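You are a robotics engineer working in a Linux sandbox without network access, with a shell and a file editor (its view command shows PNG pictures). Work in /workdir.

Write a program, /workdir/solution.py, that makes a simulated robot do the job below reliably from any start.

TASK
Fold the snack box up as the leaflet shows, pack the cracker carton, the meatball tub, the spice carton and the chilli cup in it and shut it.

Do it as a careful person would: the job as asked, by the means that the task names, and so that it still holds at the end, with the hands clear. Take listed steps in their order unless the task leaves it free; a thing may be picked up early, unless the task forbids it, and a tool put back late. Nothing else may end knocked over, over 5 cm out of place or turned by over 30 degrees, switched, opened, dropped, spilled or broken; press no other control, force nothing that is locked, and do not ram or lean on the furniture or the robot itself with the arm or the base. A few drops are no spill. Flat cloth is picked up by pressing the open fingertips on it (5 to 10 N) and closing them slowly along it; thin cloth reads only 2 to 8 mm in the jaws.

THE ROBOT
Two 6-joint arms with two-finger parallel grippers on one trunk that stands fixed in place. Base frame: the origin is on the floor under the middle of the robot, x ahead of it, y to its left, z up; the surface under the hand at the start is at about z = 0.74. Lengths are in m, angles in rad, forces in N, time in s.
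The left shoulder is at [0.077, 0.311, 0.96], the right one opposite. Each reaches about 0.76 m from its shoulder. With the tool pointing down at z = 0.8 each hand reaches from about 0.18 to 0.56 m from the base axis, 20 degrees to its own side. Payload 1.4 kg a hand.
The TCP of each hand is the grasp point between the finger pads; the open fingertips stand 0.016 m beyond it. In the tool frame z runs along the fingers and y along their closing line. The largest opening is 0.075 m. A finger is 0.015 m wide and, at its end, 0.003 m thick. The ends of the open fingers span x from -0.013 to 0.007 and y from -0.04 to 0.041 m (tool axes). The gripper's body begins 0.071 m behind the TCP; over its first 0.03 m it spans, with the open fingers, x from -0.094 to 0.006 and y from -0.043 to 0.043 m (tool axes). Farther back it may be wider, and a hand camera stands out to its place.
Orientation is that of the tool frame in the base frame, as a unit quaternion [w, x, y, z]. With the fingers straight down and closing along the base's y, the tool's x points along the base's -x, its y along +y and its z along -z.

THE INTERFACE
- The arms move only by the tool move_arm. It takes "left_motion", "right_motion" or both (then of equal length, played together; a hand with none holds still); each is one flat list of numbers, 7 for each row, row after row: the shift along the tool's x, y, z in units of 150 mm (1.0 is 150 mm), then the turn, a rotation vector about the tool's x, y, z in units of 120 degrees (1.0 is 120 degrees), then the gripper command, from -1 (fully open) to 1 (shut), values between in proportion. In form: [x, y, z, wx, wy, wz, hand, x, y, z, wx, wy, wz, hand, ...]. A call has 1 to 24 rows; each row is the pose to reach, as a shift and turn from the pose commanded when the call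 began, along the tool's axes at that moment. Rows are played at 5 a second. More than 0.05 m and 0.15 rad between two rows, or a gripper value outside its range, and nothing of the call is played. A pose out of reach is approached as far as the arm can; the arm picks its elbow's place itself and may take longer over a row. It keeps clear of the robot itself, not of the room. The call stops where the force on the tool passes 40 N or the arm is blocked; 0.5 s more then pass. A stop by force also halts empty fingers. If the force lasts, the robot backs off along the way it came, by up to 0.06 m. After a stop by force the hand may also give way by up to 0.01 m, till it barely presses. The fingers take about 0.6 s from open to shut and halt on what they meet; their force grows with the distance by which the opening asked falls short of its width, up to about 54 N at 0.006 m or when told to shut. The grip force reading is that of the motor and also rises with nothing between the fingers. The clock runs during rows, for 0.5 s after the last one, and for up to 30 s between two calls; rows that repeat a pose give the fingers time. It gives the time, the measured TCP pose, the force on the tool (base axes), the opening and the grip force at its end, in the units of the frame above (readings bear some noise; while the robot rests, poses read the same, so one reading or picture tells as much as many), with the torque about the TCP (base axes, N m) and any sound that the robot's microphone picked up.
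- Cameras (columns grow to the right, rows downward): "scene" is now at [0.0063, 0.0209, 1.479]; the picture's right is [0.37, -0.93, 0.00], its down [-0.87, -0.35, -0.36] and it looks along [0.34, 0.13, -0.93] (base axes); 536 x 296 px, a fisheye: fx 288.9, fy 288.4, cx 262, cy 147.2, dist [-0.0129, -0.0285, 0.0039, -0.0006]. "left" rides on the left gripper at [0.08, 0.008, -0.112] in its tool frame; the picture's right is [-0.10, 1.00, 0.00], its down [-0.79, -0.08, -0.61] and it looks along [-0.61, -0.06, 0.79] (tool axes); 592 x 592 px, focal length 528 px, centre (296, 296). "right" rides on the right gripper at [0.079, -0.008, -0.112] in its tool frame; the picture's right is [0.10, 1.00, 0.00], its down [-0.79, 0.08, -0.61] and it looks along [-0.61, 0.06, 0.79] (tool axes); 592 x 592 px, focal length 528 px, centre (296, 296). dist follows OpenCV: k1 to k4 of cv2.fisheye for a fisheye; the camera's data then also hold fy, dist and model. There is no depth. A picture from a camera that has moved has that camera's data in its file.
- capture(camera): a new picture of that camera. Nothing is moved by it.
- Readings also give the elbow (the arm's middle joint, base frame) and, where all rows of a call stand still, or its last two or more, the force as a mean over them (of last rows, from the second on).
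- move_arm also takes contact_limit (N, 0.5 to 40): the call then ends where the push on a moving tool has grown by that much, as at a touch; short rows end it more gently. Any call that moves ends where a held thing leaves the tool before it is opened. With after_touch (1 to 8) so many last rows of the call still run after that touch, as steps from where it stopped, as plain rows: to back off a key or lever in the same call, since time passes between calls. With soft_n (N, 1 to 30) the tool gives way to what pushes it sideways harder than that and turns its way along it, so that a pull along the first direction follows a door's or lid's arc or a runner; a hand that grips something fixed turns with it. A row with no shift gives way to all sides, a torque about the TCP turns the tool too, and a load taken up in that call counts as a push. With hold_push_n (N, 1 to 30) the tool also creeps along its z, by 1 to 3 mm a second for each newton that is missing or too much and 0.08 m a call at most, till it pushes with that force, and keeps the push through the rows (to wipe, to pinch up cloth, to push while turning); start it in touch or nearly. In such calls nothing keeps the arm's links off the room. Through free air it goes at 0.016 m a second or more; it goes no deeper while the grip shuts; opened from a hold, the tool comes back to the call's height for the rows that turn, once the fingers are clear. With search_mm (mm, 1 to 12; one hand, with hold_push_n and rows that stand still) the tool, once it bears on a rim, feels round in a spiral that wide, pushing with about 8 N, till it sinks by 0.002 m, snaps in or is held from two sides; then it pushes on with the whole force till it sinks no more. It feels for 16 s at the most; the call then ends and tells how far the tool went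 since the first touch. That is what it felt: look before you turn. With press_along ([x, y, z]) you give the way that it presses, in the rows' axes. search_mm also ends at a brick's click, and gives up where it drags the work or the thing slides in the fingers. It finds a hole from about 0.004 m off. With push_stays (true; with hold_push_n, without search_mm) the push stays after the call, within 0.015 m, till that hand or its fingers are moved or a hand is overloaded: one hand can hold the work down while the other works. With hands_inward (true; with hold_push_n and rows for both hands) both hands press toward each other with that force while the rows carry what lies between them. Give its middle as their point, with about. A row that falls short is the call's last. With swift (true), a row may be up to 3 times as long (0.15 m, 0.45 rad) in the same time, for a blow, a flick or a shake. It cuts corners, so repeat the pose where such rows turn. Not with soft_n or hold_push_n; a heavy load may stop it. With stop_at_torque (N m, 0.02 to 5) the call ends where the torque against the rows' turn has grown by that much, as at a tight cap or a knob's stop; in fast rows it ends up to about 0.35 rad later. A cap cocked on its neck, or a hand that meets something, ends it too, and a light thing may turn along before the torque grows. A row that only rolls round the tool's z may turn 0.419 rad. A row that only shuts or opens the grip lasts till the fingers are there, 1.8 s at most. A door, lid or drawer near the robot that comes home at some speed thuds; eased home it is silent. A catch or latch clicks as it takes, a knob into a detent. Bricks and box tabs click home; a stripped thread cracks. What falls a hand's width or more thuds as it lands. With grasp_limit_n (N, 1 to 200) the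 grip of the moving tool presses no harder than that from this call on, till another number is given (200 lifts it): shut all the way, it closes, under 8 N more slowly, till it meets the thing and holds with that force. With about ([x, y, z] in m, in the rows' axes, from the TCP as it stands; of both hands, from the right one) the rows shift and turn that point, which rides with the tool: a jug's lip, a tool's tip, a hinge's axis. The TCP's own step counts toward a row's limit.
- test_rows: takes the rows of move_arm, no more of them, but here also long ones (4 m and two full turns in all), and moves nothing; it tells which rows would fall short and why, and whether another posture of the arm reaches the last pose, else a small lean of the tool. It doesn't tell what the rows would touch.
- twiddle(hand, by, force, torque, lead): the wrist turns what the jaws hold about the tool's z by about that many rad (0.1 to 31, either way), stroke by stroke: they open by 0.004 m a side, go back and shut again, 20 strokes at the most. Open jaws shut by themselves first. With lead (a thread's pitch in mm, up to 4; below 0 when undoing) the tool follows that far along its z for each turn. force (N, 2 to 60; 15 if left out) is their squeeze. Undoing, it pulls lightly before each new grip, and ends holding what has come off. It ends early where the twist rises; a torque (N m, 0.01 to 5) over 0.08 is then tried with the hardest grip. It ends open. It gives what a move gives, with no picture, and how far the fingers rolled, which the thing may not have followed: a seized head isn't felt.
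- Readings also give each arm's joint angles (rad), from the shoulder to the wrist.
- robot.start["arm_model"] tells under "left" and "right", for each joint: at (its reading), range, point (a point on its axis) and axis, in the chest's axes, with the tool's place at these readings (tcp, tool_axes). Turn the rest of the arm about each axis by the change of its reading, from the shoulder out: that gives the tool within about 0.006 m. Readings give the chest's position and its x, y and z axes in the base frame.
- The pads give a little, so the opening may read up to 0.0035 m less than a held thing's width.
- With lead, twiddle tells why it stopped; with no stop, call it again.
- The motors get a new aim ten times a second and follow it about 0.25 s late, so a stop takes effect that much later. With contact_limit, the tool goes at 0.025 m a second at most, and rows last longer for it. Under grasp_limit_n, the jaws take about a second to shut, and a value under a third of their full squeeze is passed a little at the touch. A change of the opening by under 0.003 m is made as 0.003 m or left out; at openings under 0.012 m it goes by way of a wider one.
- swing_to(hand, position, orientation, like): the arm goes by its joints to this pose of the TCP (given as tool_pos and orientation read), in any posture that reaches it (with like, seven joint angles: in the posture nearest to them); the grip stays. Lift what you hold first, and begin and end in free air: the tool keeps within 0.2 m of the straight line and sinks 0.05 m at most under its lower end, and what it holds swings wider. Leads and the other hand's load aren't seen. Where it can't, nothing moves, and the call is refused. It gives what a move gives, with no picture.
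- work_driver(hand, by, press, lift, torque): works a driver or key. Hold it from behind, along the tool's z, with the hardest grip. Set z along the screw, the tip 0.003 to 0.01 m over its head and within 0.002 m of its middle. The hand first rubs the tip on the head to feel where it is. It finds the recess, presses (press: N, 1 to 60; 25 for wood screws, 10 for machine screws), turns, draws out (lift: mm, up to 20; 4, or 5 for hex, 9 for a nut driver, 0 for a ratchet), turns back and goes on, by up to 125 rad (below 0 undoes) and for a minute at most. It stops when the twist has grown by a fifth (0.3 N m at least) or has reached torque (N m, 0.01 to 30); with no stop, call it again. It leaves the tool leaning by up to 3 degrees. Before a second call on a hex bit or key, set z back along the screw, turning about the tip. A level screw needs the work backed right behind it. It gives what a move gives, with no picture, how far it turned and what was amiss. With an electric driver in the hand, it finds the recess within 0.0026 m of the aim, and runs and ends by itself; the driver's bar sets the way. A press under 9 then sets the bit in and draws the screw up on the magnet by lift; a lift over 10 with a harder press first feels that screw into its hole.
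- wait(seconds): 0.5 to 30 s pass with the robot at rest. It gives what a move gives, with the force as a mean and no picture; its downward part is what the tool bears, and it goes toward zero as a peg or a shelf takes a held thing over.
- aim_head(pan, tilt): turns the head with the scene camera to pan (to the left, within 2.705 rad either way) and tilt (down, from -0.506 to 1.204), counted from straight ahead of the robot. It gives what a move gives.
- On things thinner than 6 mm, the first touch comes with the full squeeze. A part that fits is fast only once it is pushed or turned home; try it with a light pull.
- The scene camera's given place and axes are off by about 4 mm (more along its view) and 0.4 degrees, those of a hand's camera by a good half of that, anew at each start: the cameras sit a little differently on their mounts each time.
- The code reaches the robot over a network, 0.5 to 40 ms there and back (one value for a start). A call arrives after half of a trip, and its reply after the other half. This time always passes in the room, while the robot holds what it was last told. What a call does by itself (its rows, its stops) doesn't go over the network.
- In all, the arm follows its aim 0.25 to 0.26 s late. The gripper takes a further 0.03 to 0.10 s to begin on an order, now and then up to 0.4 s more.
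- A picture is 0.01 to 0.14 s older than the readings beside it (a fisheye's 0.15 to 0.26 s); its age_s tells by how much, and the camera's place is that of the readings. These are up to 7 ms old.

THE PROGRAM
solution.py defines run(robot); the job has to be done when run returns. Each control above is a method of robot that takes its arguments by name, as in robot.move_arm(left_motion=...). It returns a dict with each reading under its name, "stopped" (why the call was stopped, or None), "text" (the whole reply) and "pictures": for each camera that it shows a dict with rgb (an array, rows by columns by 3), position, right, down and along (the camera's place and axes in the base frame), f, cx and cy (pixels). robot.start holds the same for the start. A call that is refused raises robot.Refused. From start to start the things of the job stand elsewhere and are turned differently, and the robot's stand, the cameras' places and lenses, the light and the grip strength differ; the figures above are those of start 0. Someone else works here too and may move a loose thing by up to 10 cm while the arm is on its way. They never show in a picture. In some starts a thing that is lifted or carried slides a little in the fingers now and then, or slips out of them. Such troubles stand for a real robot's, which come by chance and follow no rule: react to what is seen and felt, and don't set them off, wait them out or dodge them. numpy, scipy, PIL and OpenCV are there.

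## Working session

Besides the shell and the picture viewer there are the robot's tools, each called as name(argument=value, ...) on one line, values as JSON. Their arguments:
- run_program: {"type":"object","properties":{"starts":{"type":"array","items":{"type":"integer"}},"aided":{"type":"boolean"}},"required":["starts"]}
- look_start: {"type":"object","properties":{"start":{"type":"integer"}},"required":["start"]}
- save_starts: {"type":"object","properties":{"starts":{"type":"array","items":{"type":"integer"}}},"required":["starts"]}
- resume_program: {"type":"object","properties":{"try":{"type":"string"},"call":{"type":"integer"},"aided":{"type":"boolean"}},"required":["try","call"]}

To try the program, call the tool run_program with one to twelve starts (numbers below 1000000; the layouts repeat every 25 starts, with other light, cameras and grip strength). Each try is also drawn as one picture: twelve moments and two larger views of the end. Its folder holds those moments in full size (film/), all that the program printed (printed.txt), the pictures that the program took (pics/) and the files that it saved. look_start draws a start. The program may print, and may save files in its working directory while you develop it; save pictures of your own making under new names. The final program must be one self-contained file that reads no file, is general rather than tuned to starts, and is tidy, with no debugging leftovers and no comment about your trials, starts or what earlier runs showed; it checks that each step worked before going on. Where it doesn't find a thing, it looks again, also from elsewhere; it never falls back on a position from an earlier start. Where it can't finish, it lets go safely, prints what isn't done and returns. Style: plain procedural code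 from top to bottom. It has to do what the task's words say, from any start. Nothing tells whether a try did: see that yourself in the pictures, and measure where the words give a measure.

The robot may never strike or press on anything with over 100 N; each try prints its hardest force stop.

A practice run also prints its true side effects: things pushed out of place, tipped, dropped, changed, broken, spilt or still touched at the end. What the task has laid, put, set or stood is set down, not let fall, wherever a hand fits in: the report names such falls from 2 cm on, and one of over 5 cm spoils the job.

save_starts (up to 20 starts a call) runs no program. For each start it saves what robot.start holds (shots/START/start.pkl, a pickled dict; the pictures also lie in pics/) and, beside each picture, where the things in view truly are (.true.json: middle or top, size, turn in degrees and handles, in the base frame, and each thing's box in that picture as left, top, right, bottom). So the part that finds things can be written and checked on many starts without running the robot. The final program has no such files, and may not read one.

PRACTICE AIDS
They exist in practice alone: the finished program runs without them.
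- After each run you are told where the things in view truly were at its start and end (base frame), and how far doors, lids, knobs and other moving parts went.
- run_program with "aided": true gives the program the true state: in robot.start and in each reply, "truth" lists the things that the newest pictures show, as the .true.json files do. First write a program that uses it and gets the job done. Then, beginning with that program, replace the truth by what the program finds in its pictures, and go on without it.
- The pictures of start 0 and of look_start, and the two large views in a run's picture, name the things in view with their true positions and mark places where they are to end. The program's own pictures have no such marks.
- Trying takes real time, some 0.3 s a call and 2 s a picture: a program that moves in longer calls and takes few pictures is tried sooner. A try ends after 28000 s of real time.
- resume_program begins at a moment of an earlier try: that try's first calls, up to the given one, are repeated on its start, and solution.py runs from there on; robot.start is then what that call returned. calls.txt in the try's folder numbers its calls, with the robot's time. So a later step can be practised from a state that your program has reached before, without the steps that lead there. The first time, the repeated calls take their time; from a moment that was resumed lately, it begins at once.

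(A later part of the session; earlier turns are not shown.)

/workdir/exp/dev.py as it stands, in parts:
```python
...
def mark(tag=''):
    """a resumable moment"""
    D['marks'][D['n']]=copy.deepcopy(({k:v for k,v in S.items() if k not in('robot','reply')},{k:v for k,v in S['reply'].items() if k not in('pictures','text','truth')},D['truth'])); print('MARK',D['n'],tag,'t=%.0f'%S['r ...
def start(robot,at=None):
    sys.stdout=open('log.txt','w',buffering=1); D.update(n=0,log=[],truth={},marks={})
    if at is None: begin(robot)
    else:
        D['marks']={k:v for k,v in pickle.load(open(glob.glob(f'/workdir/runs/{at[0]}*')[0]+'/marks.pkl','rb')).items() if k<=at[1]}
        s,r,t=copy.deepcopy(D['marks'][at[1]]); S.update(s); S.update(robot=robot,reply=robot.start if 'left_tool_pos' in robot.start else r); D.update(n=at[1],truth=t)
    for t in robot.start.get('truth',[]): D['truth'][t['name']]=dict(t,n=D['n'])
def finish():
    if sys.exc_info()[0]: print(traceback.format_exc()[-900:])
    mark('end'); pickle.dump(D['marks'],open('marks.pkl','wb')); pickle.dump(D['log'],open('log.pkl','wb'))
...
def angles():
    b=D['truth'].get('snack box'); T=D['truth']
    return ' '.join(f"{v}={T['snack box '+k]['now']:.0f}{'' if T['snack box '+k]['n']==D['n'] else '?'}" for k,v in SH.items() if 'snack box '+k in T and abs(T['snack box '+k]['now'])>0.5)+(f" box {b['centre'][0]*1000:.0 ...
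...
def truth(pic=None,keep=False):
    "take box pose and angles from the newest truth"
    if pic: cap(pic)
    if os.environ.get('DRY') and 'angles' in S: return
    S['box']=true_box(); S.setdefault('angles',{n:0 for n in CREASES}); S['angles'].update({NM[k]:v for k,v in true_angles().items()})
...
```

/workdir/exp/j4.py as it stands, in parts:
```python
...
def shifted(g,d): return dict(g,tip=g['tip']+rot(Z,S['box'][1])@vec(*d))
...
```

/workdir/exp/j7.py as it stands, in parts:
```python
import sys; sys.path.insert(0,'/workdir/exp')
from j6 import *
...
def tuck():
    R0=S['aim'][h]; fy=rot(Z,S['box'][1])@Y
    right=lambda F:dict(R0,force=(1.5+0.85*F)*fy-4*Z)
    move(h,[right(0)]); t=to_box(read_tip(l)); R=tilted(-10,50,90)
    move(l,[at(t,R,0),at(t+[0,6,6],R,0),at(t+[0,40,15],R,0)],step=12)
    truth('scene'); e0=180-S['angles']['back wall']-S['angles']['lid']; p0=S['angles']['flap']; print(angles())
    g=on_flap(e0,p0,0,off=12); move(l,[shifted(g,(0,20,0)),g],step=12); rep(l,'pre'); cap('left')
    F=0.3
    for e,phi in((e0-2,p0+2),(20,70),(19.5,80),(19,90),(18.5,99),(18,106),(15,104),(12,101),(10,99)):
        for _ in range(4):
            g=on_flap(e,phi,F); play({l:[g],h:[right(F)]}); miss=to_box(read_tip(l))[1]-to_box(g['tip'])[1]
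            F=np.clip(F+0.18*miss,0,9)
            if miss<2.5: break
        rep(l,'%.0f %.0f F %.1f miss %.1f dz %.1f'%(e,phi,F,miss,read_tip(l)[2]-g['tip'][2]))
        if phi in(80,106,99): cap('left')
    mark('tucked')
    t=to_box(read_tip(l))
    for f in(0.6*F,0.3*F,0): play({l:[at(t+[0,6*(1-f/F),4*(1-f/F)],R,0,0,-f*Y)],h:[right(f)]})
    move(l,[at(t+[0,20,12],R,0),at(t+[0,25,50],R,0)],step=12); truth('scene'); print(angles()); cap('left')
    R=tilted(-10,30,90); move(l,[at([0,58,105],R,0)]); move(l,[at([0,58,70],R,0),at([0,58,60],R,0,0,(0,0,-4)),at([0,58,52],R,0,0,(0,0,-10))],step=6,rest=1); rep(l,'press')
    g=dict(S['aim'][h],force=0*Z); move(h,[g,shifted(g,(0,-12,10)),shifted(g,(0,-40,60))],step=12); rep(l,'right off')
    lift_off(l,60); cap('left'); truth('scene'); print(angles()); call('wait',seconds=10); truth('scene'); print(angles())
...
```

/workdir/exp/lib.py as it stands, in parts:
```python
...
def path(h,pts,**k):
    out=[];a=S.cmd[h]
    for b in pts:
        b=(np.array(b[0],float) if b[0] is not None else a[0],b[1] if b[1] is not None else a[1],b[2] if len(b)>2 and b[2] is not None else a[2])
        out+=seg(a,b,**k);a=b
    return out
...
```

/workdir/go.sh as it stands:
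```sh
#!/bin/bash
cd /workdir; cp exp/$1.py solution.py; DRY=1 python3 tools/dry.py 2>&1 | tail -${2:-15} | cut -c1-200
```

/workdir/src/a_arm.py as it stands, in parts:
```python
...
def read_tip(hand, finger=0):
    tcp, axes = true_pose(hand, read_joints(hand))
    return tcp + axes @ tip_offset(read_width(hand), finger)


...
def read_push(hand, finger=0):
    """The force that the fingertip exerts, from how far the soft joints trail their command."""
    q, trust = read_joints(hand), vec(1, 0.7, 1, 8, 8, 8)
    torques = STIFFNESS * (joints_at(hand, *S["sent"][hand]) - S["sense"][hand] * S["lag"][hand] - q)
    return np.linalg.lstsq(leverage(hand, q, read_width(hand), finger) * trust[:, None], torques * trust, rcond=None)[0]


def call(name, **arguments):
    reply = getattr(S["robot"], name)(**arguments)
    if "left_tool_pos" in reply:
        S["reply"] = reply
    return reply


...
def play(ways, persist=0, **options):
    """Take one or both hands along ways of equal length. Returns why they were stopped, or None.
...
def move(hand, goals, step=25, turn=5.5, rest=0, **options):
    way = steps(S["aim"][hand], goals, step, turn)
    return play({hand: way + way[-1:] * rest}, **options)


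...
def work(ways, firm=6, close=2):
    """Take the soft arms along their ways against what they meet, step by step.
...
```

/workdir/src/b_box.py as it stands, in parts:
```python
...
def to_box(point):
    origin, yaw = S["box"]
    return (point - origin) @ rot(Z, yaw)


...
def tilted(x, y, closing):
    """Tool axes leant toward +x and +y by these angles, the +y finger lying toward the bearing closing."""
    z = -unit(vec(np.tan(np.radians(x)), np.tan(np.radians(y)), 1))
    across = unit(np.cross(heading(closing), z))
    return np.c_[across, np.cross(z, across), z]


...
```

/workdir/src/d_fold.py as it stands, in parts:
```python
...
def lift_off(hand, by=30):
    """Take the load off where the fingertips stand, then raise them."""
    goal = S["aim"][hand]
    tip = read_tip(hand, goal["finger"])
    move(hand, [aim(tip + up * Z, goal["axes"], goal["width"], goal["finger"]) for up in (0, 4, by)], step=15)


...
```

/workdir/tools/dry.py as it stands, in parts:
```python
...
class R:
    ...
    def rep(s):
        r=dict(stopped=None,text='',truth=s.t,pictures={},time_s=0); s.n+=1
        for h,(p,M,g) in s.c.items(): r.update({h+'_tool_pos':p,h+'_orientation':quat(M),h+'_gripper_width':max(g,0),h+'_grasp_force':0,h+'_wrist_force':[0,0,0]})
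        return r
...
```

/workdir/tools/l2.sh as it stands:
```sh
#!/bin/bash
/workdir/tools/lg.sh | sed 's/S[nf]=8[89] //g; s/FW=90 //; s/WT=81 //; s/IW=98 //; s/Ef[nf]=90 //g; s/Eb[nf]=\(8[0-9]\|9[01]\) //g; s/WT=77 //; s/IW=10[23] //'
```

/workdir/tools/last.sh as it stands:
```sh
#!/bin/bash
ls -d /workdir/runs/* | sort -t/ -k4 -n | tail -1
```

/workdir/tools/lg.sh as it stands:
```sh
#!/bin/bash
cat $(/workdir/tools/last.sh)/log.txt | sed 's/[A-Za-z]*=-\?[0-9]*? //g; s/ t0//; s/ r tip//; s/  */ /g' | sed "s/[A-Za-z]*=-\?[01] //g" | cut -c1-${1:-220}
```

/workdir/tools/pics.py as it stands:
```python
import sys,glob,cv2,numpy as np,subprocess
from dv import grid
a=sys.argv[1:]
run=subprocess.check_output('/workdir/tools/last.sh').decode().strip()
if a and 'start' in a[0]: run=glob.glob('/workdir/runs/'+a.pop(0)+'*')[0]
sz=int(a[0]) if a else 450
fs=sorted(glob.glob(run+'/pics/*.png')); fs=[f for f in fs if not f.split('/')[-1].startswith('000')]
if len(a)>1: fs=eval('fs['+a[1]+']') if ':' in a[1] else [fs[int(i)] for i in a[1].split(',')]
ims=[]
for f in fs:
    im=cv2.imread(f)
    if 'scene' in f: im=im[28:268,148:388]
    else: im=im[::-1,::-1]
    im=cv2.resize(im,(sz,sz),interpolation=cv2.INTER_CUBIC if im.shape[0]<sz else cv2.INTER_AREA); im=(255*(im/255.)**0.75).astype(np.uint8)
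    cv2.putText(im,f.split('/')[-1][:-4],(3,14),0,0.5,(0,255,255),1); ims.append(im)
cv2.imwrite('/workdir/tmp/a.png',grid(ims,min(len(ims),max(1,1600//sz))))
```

View /workdir/tmp/a.png

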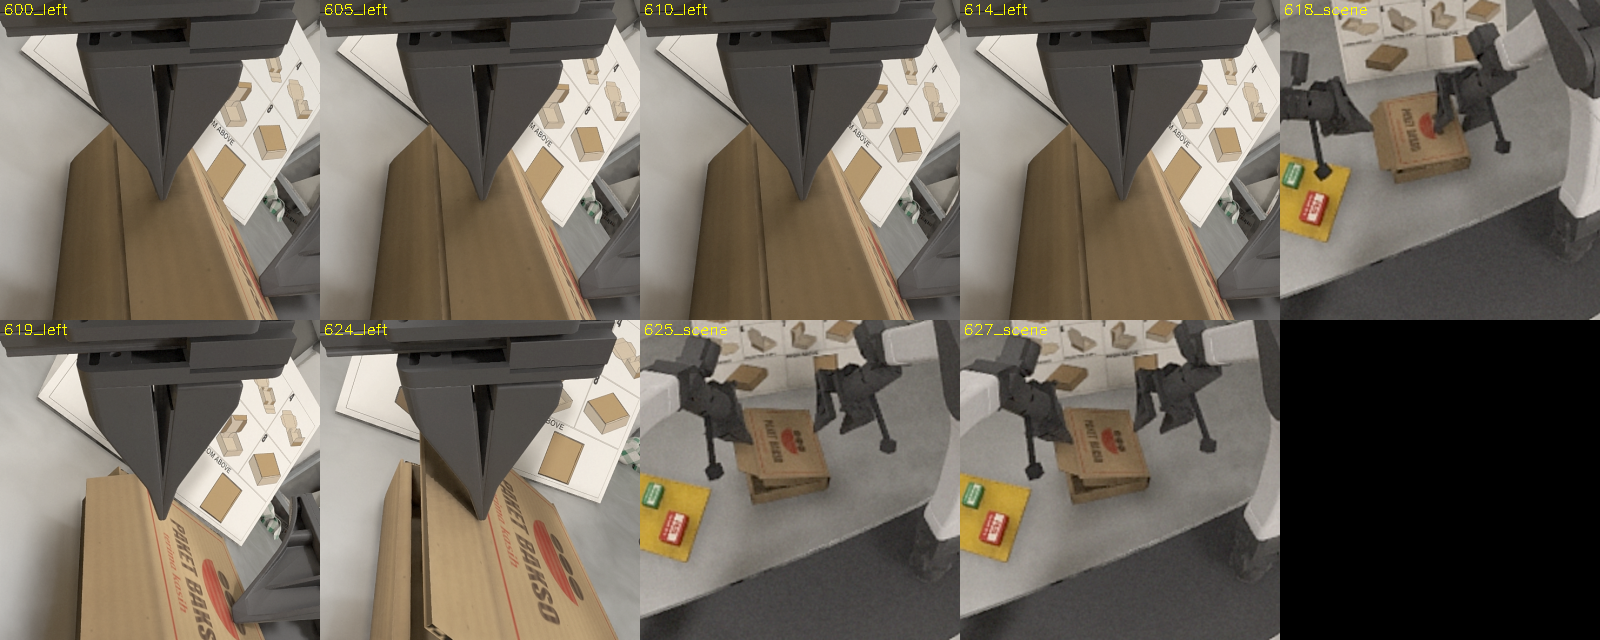

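```bash
cd /workdir; cat > exp/j8.py <<'E'
import sys; sys.path.insert(0,'/workdir/exp')
from j7 import *
def straddle(z,F,Fz,lam=30,w=68):
    return at([-12,-84+w*np.cos(np.radians(lam)),z],rot(X,lam)@tilted(-15,0,90),w,1,(0,F,-Fz))
def tuck():
    back=at([-12,-85,35],rot(X,38)@tilted(-15,0,90),64,-1); R=tilted(-10,50,90); t=to_box(read_tip(l)); x=-12
    move(h,[dict(back,force=1.5*Y)]); rep(h,'right',-1)
    move(l,[at(t,R,0),at(t+[0,6,6],R,0),at([x,115,70],R,0),at([x,110,100],R,0)],step=12)
    truth('scene'); print(angles())
    for y,z in((92,94),(84,86),(74,81),(64,78),(54,76),(53,67),(54,58)):
        m=work({l:[at([x,y,z],R,0)],h:[back]},firm=4.5,close=3); rep(l,'%d %d m %.1f'%(y,z,m)); rep(h,'',-1)
        if y==54: cap('left')
    mark('tucked'); F=min(4,read_push(l)@-Y); g=at([x,58,58],R,0,0,(0,-F,0))
    for z,Fz,lam in((68,2,34),(62,5,30),(58,7,28),(55,9,26)):
        play({l:[g],h:[straddle(z,F,Fz,lam)]}); rep(h,'down',1); rep(l)
    cap('left'); t=to_box(read_tip(l))
    for f in(0.5,0): play({l:[at([x,t[1]+(76-t[1])*(1-f),60],R,0,0,-f*F*Y)],h:[straddle(53,f*F,9,26)]})
    move(l,[at([10,100,70],R,0),at([10,100,100],R,0)],step=12); truth('scene'); print(angles()); cap('left')
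    R=tilted(-10,30,90); move(l,[at([0,58,105],R,0)]); move(l,[at([0,58,70],R,0),at([0,58,60],R,0,0,(0,0,-4)),at([0,58,52],R,0,0,(0,0,-10))],step=6,rest=1); rep(l,'press')
    g=dict(S['aim'][h],force=0*Z); move(h,[g,shifted(g,(0,-12,10)),shifted(g,(0,-40,60))],step=12); rep(l,'right off')
    lift_off(l,60); cap('left'); truth('scene'); print(angles()); call('wait',seconds=10); truth('scene'); print(angles())
def run(robot):
    start(robot,('083',502)); S['leaflet']=600
    try: tuck()
    except Exception as e: print('FAIL',e); raise
    finally: finish()
E
./go.sh j8 22
```

```text
(no output)
```

resume_program(try="083_start4", call=502, aided=true)

```text
start 4: the program ran to its end; ended at 750 s after 39 calls; force stops 0; side effects: none; picture: runs/086_start4/film.png
truly, at the start (base frame, m): snack box middle [0.392, -0.187, 0.741], turned -180.0 degrees; cracker carton middle [0.344, 0.103, 0.761], turned 144.0 degrees; snack box inside top [0.392, -0.189, 0.743], turned -180.0 degrees; meatball tub middle [0.513, 0.233, 0.762], turned 144.0 degrees; spice carton middle [0.437, 0.128, 0.76], turned 144.0 degrees; chilli cup middle [0.414, 0.225, 0.761], turned 144.0 degrees; snack box right front ear middle [0.275, -0.08, 0.741], turned to -0.0 degrees (shut 90.0, open 0.0); snack box right side middle [0.275, -0.187, 0.741], turned to 0.0 degrees (shut 90.0, open 0.0); goods board middle [0.426, 0.173, 0.746], turned 144.0 degrees; snack box front wall middle [0.391, -0.081, 0.741], turned to -0.0 degrees (shut 90.0, open 0.0); snack box wall top middle [0.391, -0.053, 0.741], turned to -0.0 degrees (shut 90.0, open 0.0); snack box inner wall middle [0.391, -0.025, 0.741], turned to -0.0 degrees (shut 90.0, open 0.0); snack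 box right back ear middle [0.276, -0.293, 0.741], turned to 0.0 degrees (shut 90.0, open 0.0); snack box back wall middle [0.392, -0.293, 0.741], turned to -0.0 degrees (shut 90.0, open 0.0); snack box left front ear middle [0.507, -0.079, 0.741], turned to -0.0 degrees (shut 90.0, open 0.0); snack box left side middle [0.508, -0.186, 0.741], turned to 0.0 degrees (shut 90.0, open 0.0)
truly, at the end (base frame, m): cracker carton middle [0.344, 0.103, 0.761], turned 144.0 degrees; meatball tub middle [0.513, 0.233, 0.762], turned 144.0 degrees; spice carton middle [0.437, 0.128, 0.76], turned 144.0 degrees; chilli cup middle [0.414, 0.225, 0.761], turned 144.0 degrees; snack box wall top middle [0.418, -0.084, 0.791], turned to 77.5 degrees (shut 90.0, open 0.0); snack box inner wall middle [0.417, -0.087, 0.768], turned to 101.5 degrees (shut 90.0, open 0.0); snack box front wall middle [0.418, -0.08, 0.766], turned to 89.6 degrees (shut 90.0, open 0.0); snack box back wall middle [0.406, -0.244, 0.766], turned to 87.6 degrees (shut 90.0, open 0.0); snack box lid flap middle [0.417, -0.092, 0.764], turned to 84.9 degrees (shut 90.0, open 0.0); snack box lid middle [0.411, -0.169, 0.787], turned to 94.8 degrees (shut 90.0, open 0.0); snack box right side middle [0.32, -0.155, 0.766], turned to 89.7 degrees (shut 90.0, open 0.0); snack box left side middle [0.503, -0.169, 0.766], turned to 89.7 degrees (shut 90.0, open 0.0); goods board middle [0.426, 0.173, 0.746], turned 144.0 degrees; snack box leaflet middle [0.692, -0.283, 0.873], turned -102.0 degrees
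truly, parts that move: snack box right front ear turns from 90 (shut) to 0 (open) degrees: -0 at the start, -0 to -0 on the way, -0 at the end; snack box right side turns from 90 (shut) to 0 (open) degrees: 0 at the start, 0 to 89.7 on the way, 89.7 at the end; snack box front wall turns from 90 (shut) to 0 (open) degrees: -0 at the start, -0 to 90.5 on the way, 89.6 at the end; snack box wall top turns from 90 (shut) to 0 (open) degrees: -0 at the start, -0 to 77.5 on the way, 77.5 at the end; snack box inner wall turns from 90 (shut) to 0 (open) degrees: -0 at the start, -0 to 102 on the way, 101.5 at the end; snack box right back ear turns from 90 (shut) to 0 (open) degrees: 0 at the start, 0 to 90.1 on the way, 89.5 at the end; snack box back wall turns from 90 (shut) to 0 (open) degrees: -0 at the start, -0 to 90.5 on the way, 87.6 at the end; snack box left front ear turns from 90 (shut) to 0 (open) degrees: -0 at the start, -0 to -0 on the way, -0 at the end
```

```bash
cd /workdir; tools/l2.sh | sed 's/W[nf]=9[789] //g'; cd tools; python3 pics.py 320 "2:"
```

```text
503 right [-13. -84. 35.4] F [ 0.4 1.8 -0.5] w 63.1 0.9 | BW=90 L=66 LF=58 box 416 -179 0 y-5
BW=86 L=68 LF=58 box 415 -171 1 y-4
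506 92 94 m 2.9 l tip [-12.8 92.4 95.3] F [-0.3 0.7 -0. ] w 0.0 31.6 | BW=85 L=70 LF=58 box 415 -171 0 y-4
506 [-12.8 -90.2 36.2] F [ 0. 0. -0.4] w 63.1 0.5 | BW=85 L=70 LF=58 box 415 -171 0 y-4
508 84 86 m 1.0 l tip [-12.4 84.6 85.4] F [-0.1 0.9 0.6] w 0.0 32.0 | BW=85 L=71 LF=58 box 415 -171 0 y-4
508 [-12. -92.3 34.5] F [ 0.2 -0.2 -0.8] w 63.1 0.4 | BW=85 L=71 LF=58 box 415 -171 0 y-4
511 74 81 m 2.1 l tip [-11. 75.5 79.8] F [-0.3 -1.9 -0.7] w 0.0 31.4 | BW=84 L=70 LF=69 box 416 -172 0 y-5
511 [-11.9 -92.2 36.1] F [ 0.1 -0.5 -1.2] w 63.1 0.1 | BW=84 L=70 LF=69 box 416 -172 0 y-5
515 64 78 m 2.4 l tip [-12.5 64.9 75.8] F [-1.3 -0.7 2. ] w 0.0 32.7 | BW=84 L=69 LF=86 box 415 -172 0 y-4
515 [-12.3 -92.4 36.1] F [ 1. 0.4 -3. ] w 63.1 0.5 | BW=84 L=69 LF=86 box 415 -172 0 y-4
517 54 76 m 2.3 l tip [-11.9 56. 74.8] F [-1. -3. 0.9] w 0.0 31.7 | BW=84 L=68 LF=98 box 416 -172 0 y-5
517 [-12.1 -92.4 36.3] F [ 1.7 1.2 -5.3] w 63.1 1.0 | BW=84 L=68 LF=98 box 416 -172 0 y-5
520 53 67 m 2.5 l tip [-12.6 51.4 68.9] F [-1.4 -1.4 1.2] w 0.0 32.1 | BW=84 L=69 LF=107 box 416 -172 0 y-4
520 [-12.1 -91.8 35.3] F [ 1.1 0.5 -4.8] w 63.1 0.4 | BW=84 L=69 LF=107 box 416 -172 0 y-4
522 54 58 m 2.8 l tip [-14.6 54.5 59. ] F [-0.5 -2. -0.1] w 0.0 31.8 | BW=85 L=72 LF=101 box 415 -175 0 y-4
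522 [-11.9 -93.3 33.9] F [ 0.7 0.4 -3.4] w 63.1 0.1 | BW=85 L=72 LF=101 box 415 -175 0 y-4
MARK 523 tucked t=723
524 down [-11.1 -27.6 70.6] F [ 0. 2.4 -3. ] w 67.9 0.1 | BW=87 L=73 LF=106 box 416 -164 0 y-4
524 l tip [-12.2 63.6 50.7] F [-0.7 -1.8 1.2] w 0.0 32.3 | BW=87 L=73 LF=106 box 416 -164 0 y-4
525 down [-11.6 -23.3 69.1] F [ 1.8 4.5 -9.8] w 68.3 1.0 | BW=90 L=70 LF=111 box 416 -162 0 y-4
525 l tip [-14. 64.4 51. ] F [ 0. -3.2 0.9] w 0.0 31.5 | BW=90 L=70 LF=111 box 416 -162 0 y-4
526 down [-11.9 -19.4 66.6] F [ 1.5 3.4 -11.9] w 68.3 0.9 | BW=90 L=71 LF=116 box 416 -158 0 y-4
526 l tip [-13.6 65.3 47.8] F [-0.3 -2.7 1.8] w 0.0 31.3 | BW=90 L=71 LF=116 box 416 -158 0 y-4
527 down [-11.8 -17. 63.7] F [ 1.3 2.9 -13.8] w 68.4 1.5 | BW=90 L=74 LF=123 box 416 -156 0 y-3
527 l tip [-14.7 66.1 46.9] F [-0.2 -3.1 2. ] w 0.0 31.7 | BW=90 L=74 LF=123 box 416 -156 0 y-3
Sn=90 Sf=90 BW=88 L=95 LF=85 box 412 -162 0 y-4
535 press l tip [-9.6 66. 43.2] F [ 0.3 -0. -8.7] w 0.0 31.7 | Sn=90 Sf=90 WT=78 BW=88 L=95 LF=85 box 412 -162 0 y-4
536 right off l tip [-9.7 66. 43.2] F [ 0.4 -0.1 -8.7] w 0.0 31.6 | Sn=90 Sf=90 WT=78 BW=88 L=95 LF=85 box 412 -162 0 y-4
Sn=90 Sf=90 WT=78 BW=88 L=95 LF=85 box 412 -162 1 y-4
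Sn=90 Sf=90 WT=78 BW=88 L=95 LF=85 box 412 -162 1 y-4
MARK 541 end t=750
```

View /workdir/tmp/a.png

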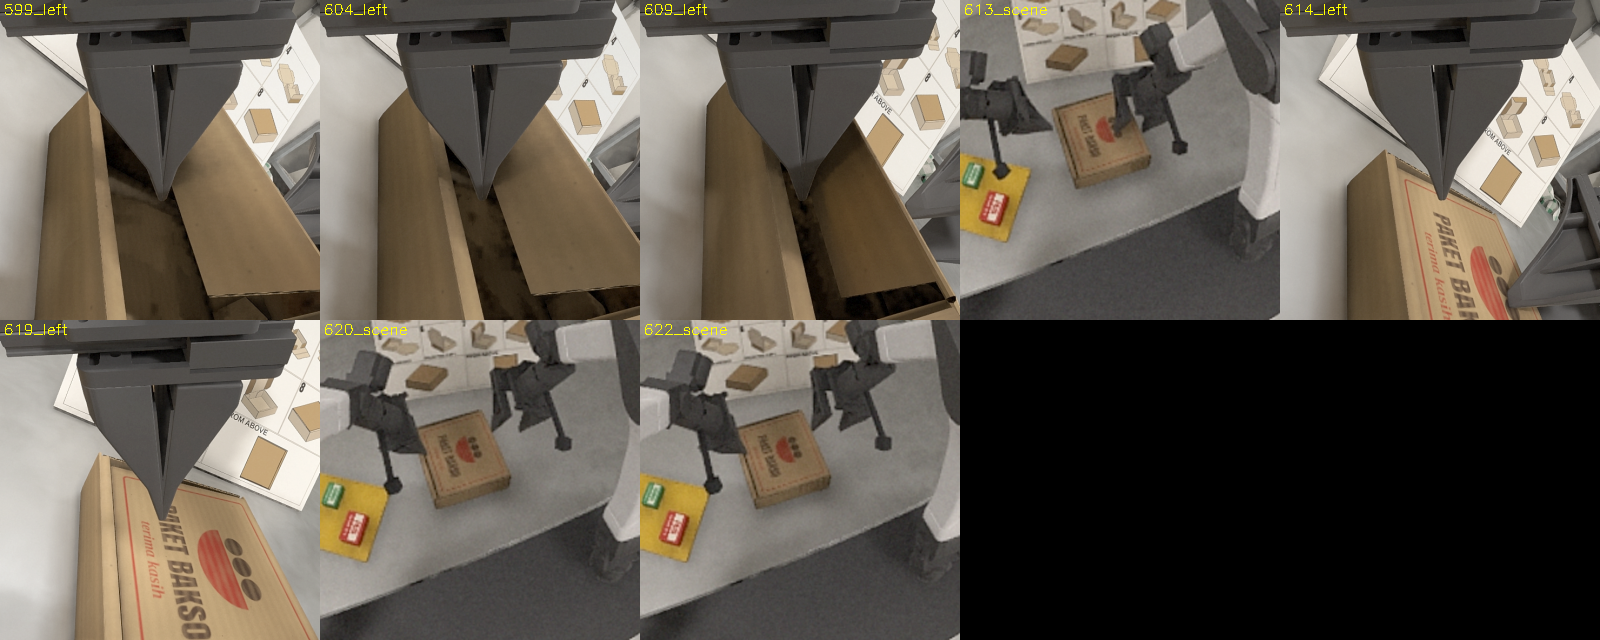

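```bash
cd /workdir
cat tools/edgefit.py tools/cal5.py; cat tools/ba.py | head -60; cat shots/3/pics/000_scene.json; cat shots/3/pics/000_right.json
```

```text
from flatfit import *
def segs():
    pts=HALF+[(-x,y) for x,y in HALF[::-1]]
    pts=[p for i,p in enumerate(pts) if p!=pts[i-1]]
    E=[(a,b) for a,b in zip(pts,pts[1:]+pts[:1]) if not (abs(a[0])<88 and abs(b[0])<88 and a[0]==b[0] and -140<a[1]<-130)]
    E=[(a,b) for a,b in E if not (a[1]==b[1] and a[1] in(137,-133.3))]
    for s in(1,-1):
        for a,b in [((95.5,137),(130.3,137)),((130,-133.3),(95,-133.3)),((32,76.4),(69,76.4))[::-1],((69,72),(32,72))[::-1],((32,72),(32,76.4))[::-1],((69,76.4),(69,72))[::-1]]:
            E.append((a,b) if s==1 else((-b[0],b[1]),(-a[0],a[1])))
    P=[];N=[]
    for a,b in E:
        a=np.array(a,float);b=np.array(b,float);l=np.linalg.norm(b-a)
        if l<4: continue
        n=max(1,int((l-3)/2.5)); d=(b-a)/l
        for t in (np.arange(n)+.5)/n: P.append(a+d*(1.5+t*(l-3)));N.append([-d[1],d[0]])
    P=np.array(P)/1000;return np.c_[P,np.full(len(P),.002)],np.c_[N,np.zeros(len(P))]
MP,MN=segs()
def measure(c,o,B,p,A,rng):
    im=cv2.GaussianBlur(c['rgb'].astype(np.float32),(0,0),0.8); f=im[...,0]-im[...,2]; dark=(cv2.GaussianBlur(im.max(2),(0,0),2)<75)
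    dark=cv2.dilate(cv2.morphologyEx(dark.astype(np.uint8),cv2.MORPH_OPEN,np.ones((7,7))),np.ones((15,15)))
    P=MP@B.T+o; uv=proj(c,P,p,A); n=proj(c,P+MN@B.T*1e-3,p,A)-uv; t=proj(c,P+np.cross([0,0,1],MN@B.T)*1e-3,p,A)-uv
    t/=np.linalg.norm(t,axis=1,keepdims=True)+1e-12; m=np.c_[-t[:,1],t[:,0]]; m*=np.sign((m*n).sum(1))[:,None]
    ok=(uv.min(1)>rng+3)&(uv.max(1)<589-rng)&((P-p)@A[:,2]>0.05); P,uv,m,t=P[ok],uv[ok],m[ok],t[ok]
    ok=dark[uv[:,1].astype(int),uv[:,0].astype(int)]==0; P,uv,m,t=P[ok],uv[ok],m[ok],t[ok]
    s=np.arange(-rng-1,rng+1.1,.5); q=uv[:,None]+m[:,None]*s[None,:,None]-.5
    v=sum(map_coordinates(f,[q[...,1]+k*t[:,1:],q[...,0]+k*t[:,:1]],order=1) for k in(-1.5,0,1.5))/3
    g=v[:,:-2]-v[:,2:]; i=np.clip(g.argmax(1),1,g.shape[1]-2); r=np.arange(len(g)); a,b,d=g[r,i-1],g[r,i],g[r,i+1]
    off=s[1:-1][i]+.5*np.clip(.5*(a-d)/np.minimum(a-2*b+d,-1e-3),-1,1); ok=b>6
    return P[ok],(uv+m*off[:,None])[ok],m[ok]
def rho(e,sc): return np.sign(e)*sc*np.sqrt(np.log1p((e/sc)**2))
from edgefit import *
V=pickle.load(open('tmp/views2.pkl','rb'))
def tw(a,p,c): return np.r_[np.cross(a,c-p),a]
def prep(v):
    c=v['c'];m=v['m'];p,A=v['p'],v['A']
    f=lambda y:((proj(c,m[0],p+y[:3],ex(y[3:])@A)-m[1])*m[2]).sum(1)
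    J=np.stack([(f(np.eye(6)[i]*1e-5)-f(np.zeros(6)))/1e-5 for i in range(6)],1)
    C=np.linalg.inv(J.T@J/1.5**2+np.eye(6))+np.diag([.0003]*3+[.001]*3)**2
    v['W']=np.linalg.cholesky(np.linalg.inv(C)).T
    E=A@axes(c).T; v['y']=np.r_[p-c['position']-0.5*np.cross(rv(E),p-c['position']),rv(E)]
def basis(v,names):
    h=v['h'];q=v['q'];P,AX,tcp,R,F=chain(h,q);c=v['c']['position'];T=[tw(AX[i],P[i],c) for i in range(6)];tau=gravity(h,q);I=np.eye(3)
    D=dict(off=[t*.03 for t in T],flex=[t*a*.02 for t,a in zip(T[1:],tau[1:])],lash=[t*np.tanh(a/.05)*.01 for t,a in zip(T[1:],tau[1:])],
     scale=[t*a*.02 for t,a in zip(T,q-[0,.7,1.4,.8,1.57,0])],sin=[t*f(a)*.02 for t,a in zip(T,q) for f in(np.sin,np.cos)],sin2=[t*f(2*a)*.01 for t,a in zip(T,q) for f in(np.sin,np.cos)],
     bt=[np.r_[e,0,0,0]*.01 for e in I],br=[tw(e,P[0],c)*.02 for e in I],ct=[np.r_[R@e,0,0,0]*.003 for e in I],cr=[tw(R@e,c,c)*.005 for e in I],tr=[tw(R@e,tcp,c)*.04 for e in I],
     ln=[np.r_[P[2]-P[1],0,0,0]*.01,np.r_[P[3]-P[2],0,0,0]*.01],
     twist=[tw(F[i][0]@e,P[i+1],c)*.01 for i in range(5) for e in I])
    return np.array(sum([D[n] for n in names],[])).T,[(n,len(D[n])) for n in names]
V=[v for v in V if v['good']>.8 and len(v['m'][0])>50]
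for v in V: prep(v)
def fit(h,names,show=False):
    U=[v for v in V if v['h']==h];Bs=[basis(v,names)[0] for v in U];A=[v['W']@b for v,b in zip(U,Bs)];Y=[v['W']@v['y'] for v in U]
    w=np.ones(len(U))
    for _ in range(5):
        x=np.linalg.solve(sum(k*a.T@a for a,k in zip(A,w))+np.eye(A[0].shape[1]),sum(k*a.T@y for a,y,k in zip(A,Y,w)))
        chi=np.array([np.sqrt(np.mean((a@x-y)**2)) for a,y in zip(A,Y)]); w=1/(1+(chi/2/np.median(chi))**2)
    E=np.array([v['y']-b@x for v,b in zip(U,Bs)]); Et=np.array([e[:3]+np.cross(e[3:],v['tcp']-v['c']['position']) for e,v in zip(E,U)])
    print(h[0],len(U),' '.join(names),'| chi %.2f'%np.median(chi),'tcp mm',(np.median(abs(Et),0)*1480).round(1),'deg',(np.degrees(np.median(abs(E[:,3:]),0))*1.48).round(2))
    if show:
        i=0
        for n,k in basis(U[0],names)[1]: print('    ',n,x[i:i+k].round(2)); i+=k
    return U,E,x
if __name__=='__main__':
  for h in('right','left'):
    for n in ('off','off bt','off flex','off flex bt','off flex lash','off flex lash bt','off flex scale','off flex sin','off flex sin sin2','off flex br bt','off flex twist','off flex twist bt br ln','off flex lash sin sin2 twist bt br ln'): fit(h,n.split()+['ct','cr'])
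from edgefit import *
import scipy.sparse as sp
V=pickle.load(open('tmp/views.pkl','rb')); o=np.array([0.3916,-0.1868,0.74]);B=Rz(0.2)
# directed half-outline segments, card on the right-hand side (as in segs)
CH=[[(0,183.3),(34,183.3)],[(35,186.2),(67.5,186.2)],[(68.5,183.3),(87.3,183.3),(89.8,131)],[(94.5,130.6),(94.5,88)],[(96.5,80),(96.5,137),(130.3,137),(139.8,117),(139.8,78.2)],[(141.2,78.2),(141.2,-78.2)],
 [(139.5,-78.2),(139.5,-114.5),(130,-133.3),(96,-133.3),(96,-80)],[(91.5,-82),(91.5,-130.6)],[(87.3,-137),(98,-141.5),(107,-151),(117,-166),(124,-183),(124,-264),(87.3,-277.5)],[(80,-284),(69,-324.5),(0,-324.5)],[(32,76.4),(32,72),(69,72),(69,76.4),(32,76.4)]]
X=np.array([p for c in CH for p in c],float); SG=[];i=0
for c in CH: SG+=[(i+k,i+k+1) for k in range(len(c)-1)]; i+=len(c)
SM=[]
for a,b in SG:
    l=np.linalg.norm(X[b]-X[a])
    if l<4: continue
    n=max(1,int((l-3)/2.5))
    for s in(1,-1): SM+=[(a,b,(1.5+t*(l-3))/l,s) for t in (np.arange(n)+.5)/n]
SM=np.array(SM);IA,IB=SM[:,0].astype(int),SM[:,1].astype(int);X0=X.copy()
def pts(X):
    P=X[IA]*(1-SM[:,2:3])+X[IB]*SM[:,2:3]; d=X[IB]-X[IA]; N=np.c_[-d[:,1],d[:,0]]/np.linalg.norm(d,axis=1)[:,None]; m=np.c_[SM[:,3],np.ones(len(SM))]
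    return np.c_[P*m/1000,np.full(len(P),.002)],np.c_[N*m,0*P[:,0]]
import edgefit
K={h:np.zeros(4) for h in('left','right')}
for v in V: v['img']=load(v['f']); v['y']=np.zeros(6)
def pj(v,P,y,k):
    q=(P-v['p']-y[:3])@(ex(y[3:])@v['A']); u=q[:,:2]/q[:,2:]; return u*(1+k[3]*(u*u).sum(1))[:,None]*v['c']['f']*(1+k[0])+[v['c']['cx'],v['c']['cy']]+k[1:3]*528
for it,(rng,free) in enumerate(((7,0),(5,0),(4,0),(3,1),(3,0))):
    edgefit.MP,edgefit.MN=pts(X); W=edgefit.MP@B.T+o
    for v in V:
        P,uv,m=measure(v['img'],o,B,v['p']+v['y'][:3],ex(v['y'][3:])@v['A'],rng); v['i']=np.linalg.norm(P[:,None]-W[None],axis=2).argmin(1); v['uv']=uv; v['n']=m
    if not free: K={h:np.zeros(4) for h in K}
    for _ in range(4):
        nx=X.size; H=np.zeros((nx+8+6*len(V),)*2); g=np.zeros(len(H)); R=[]; W=pts(X)[0]@B.T+o
        dW=[(pts(X+np.eye(nx)[j].reshape(-1,2)*.01)[0]@B.T+o) for j in range(nx)]
        for n,v in enumerate(V):
            k=K[v['h']]; f=lambda W,y,k:((pj(v,W[v['i']],y,k)-v['uv'])*v['n']).sum(1); r=f(W,v['y'],k)
            J=np.stack([(f(w,v['y'],k)-r)/.01 for w in dW]+[(f(W,v['y'],k+e*1e-5)-r)/1e-5*free for e in np.eye(4)]+[(f(W,v['y']+e*1e-5,k)-r)/1e-5 for e in np.eye(6)],1)
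            ix=np.r_[:nx,nx+4*(v['h']=='left')+np.arange(4),nx+8+6*n+np.arange(6)]; w=1/(1+(r/(0.4 if it>1 else 1))**2)
            H[np.ix_(ix,ix)]+=J.T@(J*w[:,None]); g[ix]+=J.T@(r*w); R.append(r); v['r']=r
        pr=np.r_[np.full(nx,.2),np.full(8,100.),np.full(6*len(V),30.)]; x=np.r_[(X-X0).ravel(),K['right'],K['left'],np.concatenate([v['y'] for v in V])]
        d=-np.linalg.solve(H+np.diag(pr),g+pr*x); X=X+d[:nx].reshape(-1,2); K['right']=K['right']+d[nx:nx+4];K['left']=K['left']+d[nx+4:nx+8]
        for n,v in enumerate(V): v['y']=v['y']+d[nx+8+6*n:][:6]
    r=np.concatenate(R); print(it,len(r),'med %.3f'%np.median(abs(r)),(abs(r)<1).mean().round(3),K)
i=0
for c in CH: print(X[i:i+len(c)].round(1).tolist()); i+=len(c)
for v in V:
    v['p']=v['p']+v['y'][:3]; v['A']=ex(v['y'][3:])@v['A']; k=abs(v['r'])<1; v['m']=[W[v['i']][k],v['uv'][k],v['n'][k]]; v['good']=k.mean(); del v['img']
pickle.dump(V,open('tmp/views2.pkl','wb'))
{"position": [0.0082, -0.0155, 1.479], "right": [-0.2745, -0.9616, 0.0], "down": [-0.8962, 0.2558, -0.3624], "along": [0.3484, -0.0995, -0.932], "f": 288.9, "cx": 262.0, "cy": 147.2, "fy": 288.4, "dist": [-0.0129, -0.0285, 0.0039, -0.0006], "model": "fisheye", "age_s": 0.175}{"position": [0.2375, -0.1127, 1.0664], "right": [-0.1012, 0.9949, 0.0061], "down": [0.7876, 0.0763, 0.6114], "along": [0.6078, 0.0667, -0.7913], "f": 528.4, "cx": 296.0, "cy": 296.0, "age_s": 0.025}
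```

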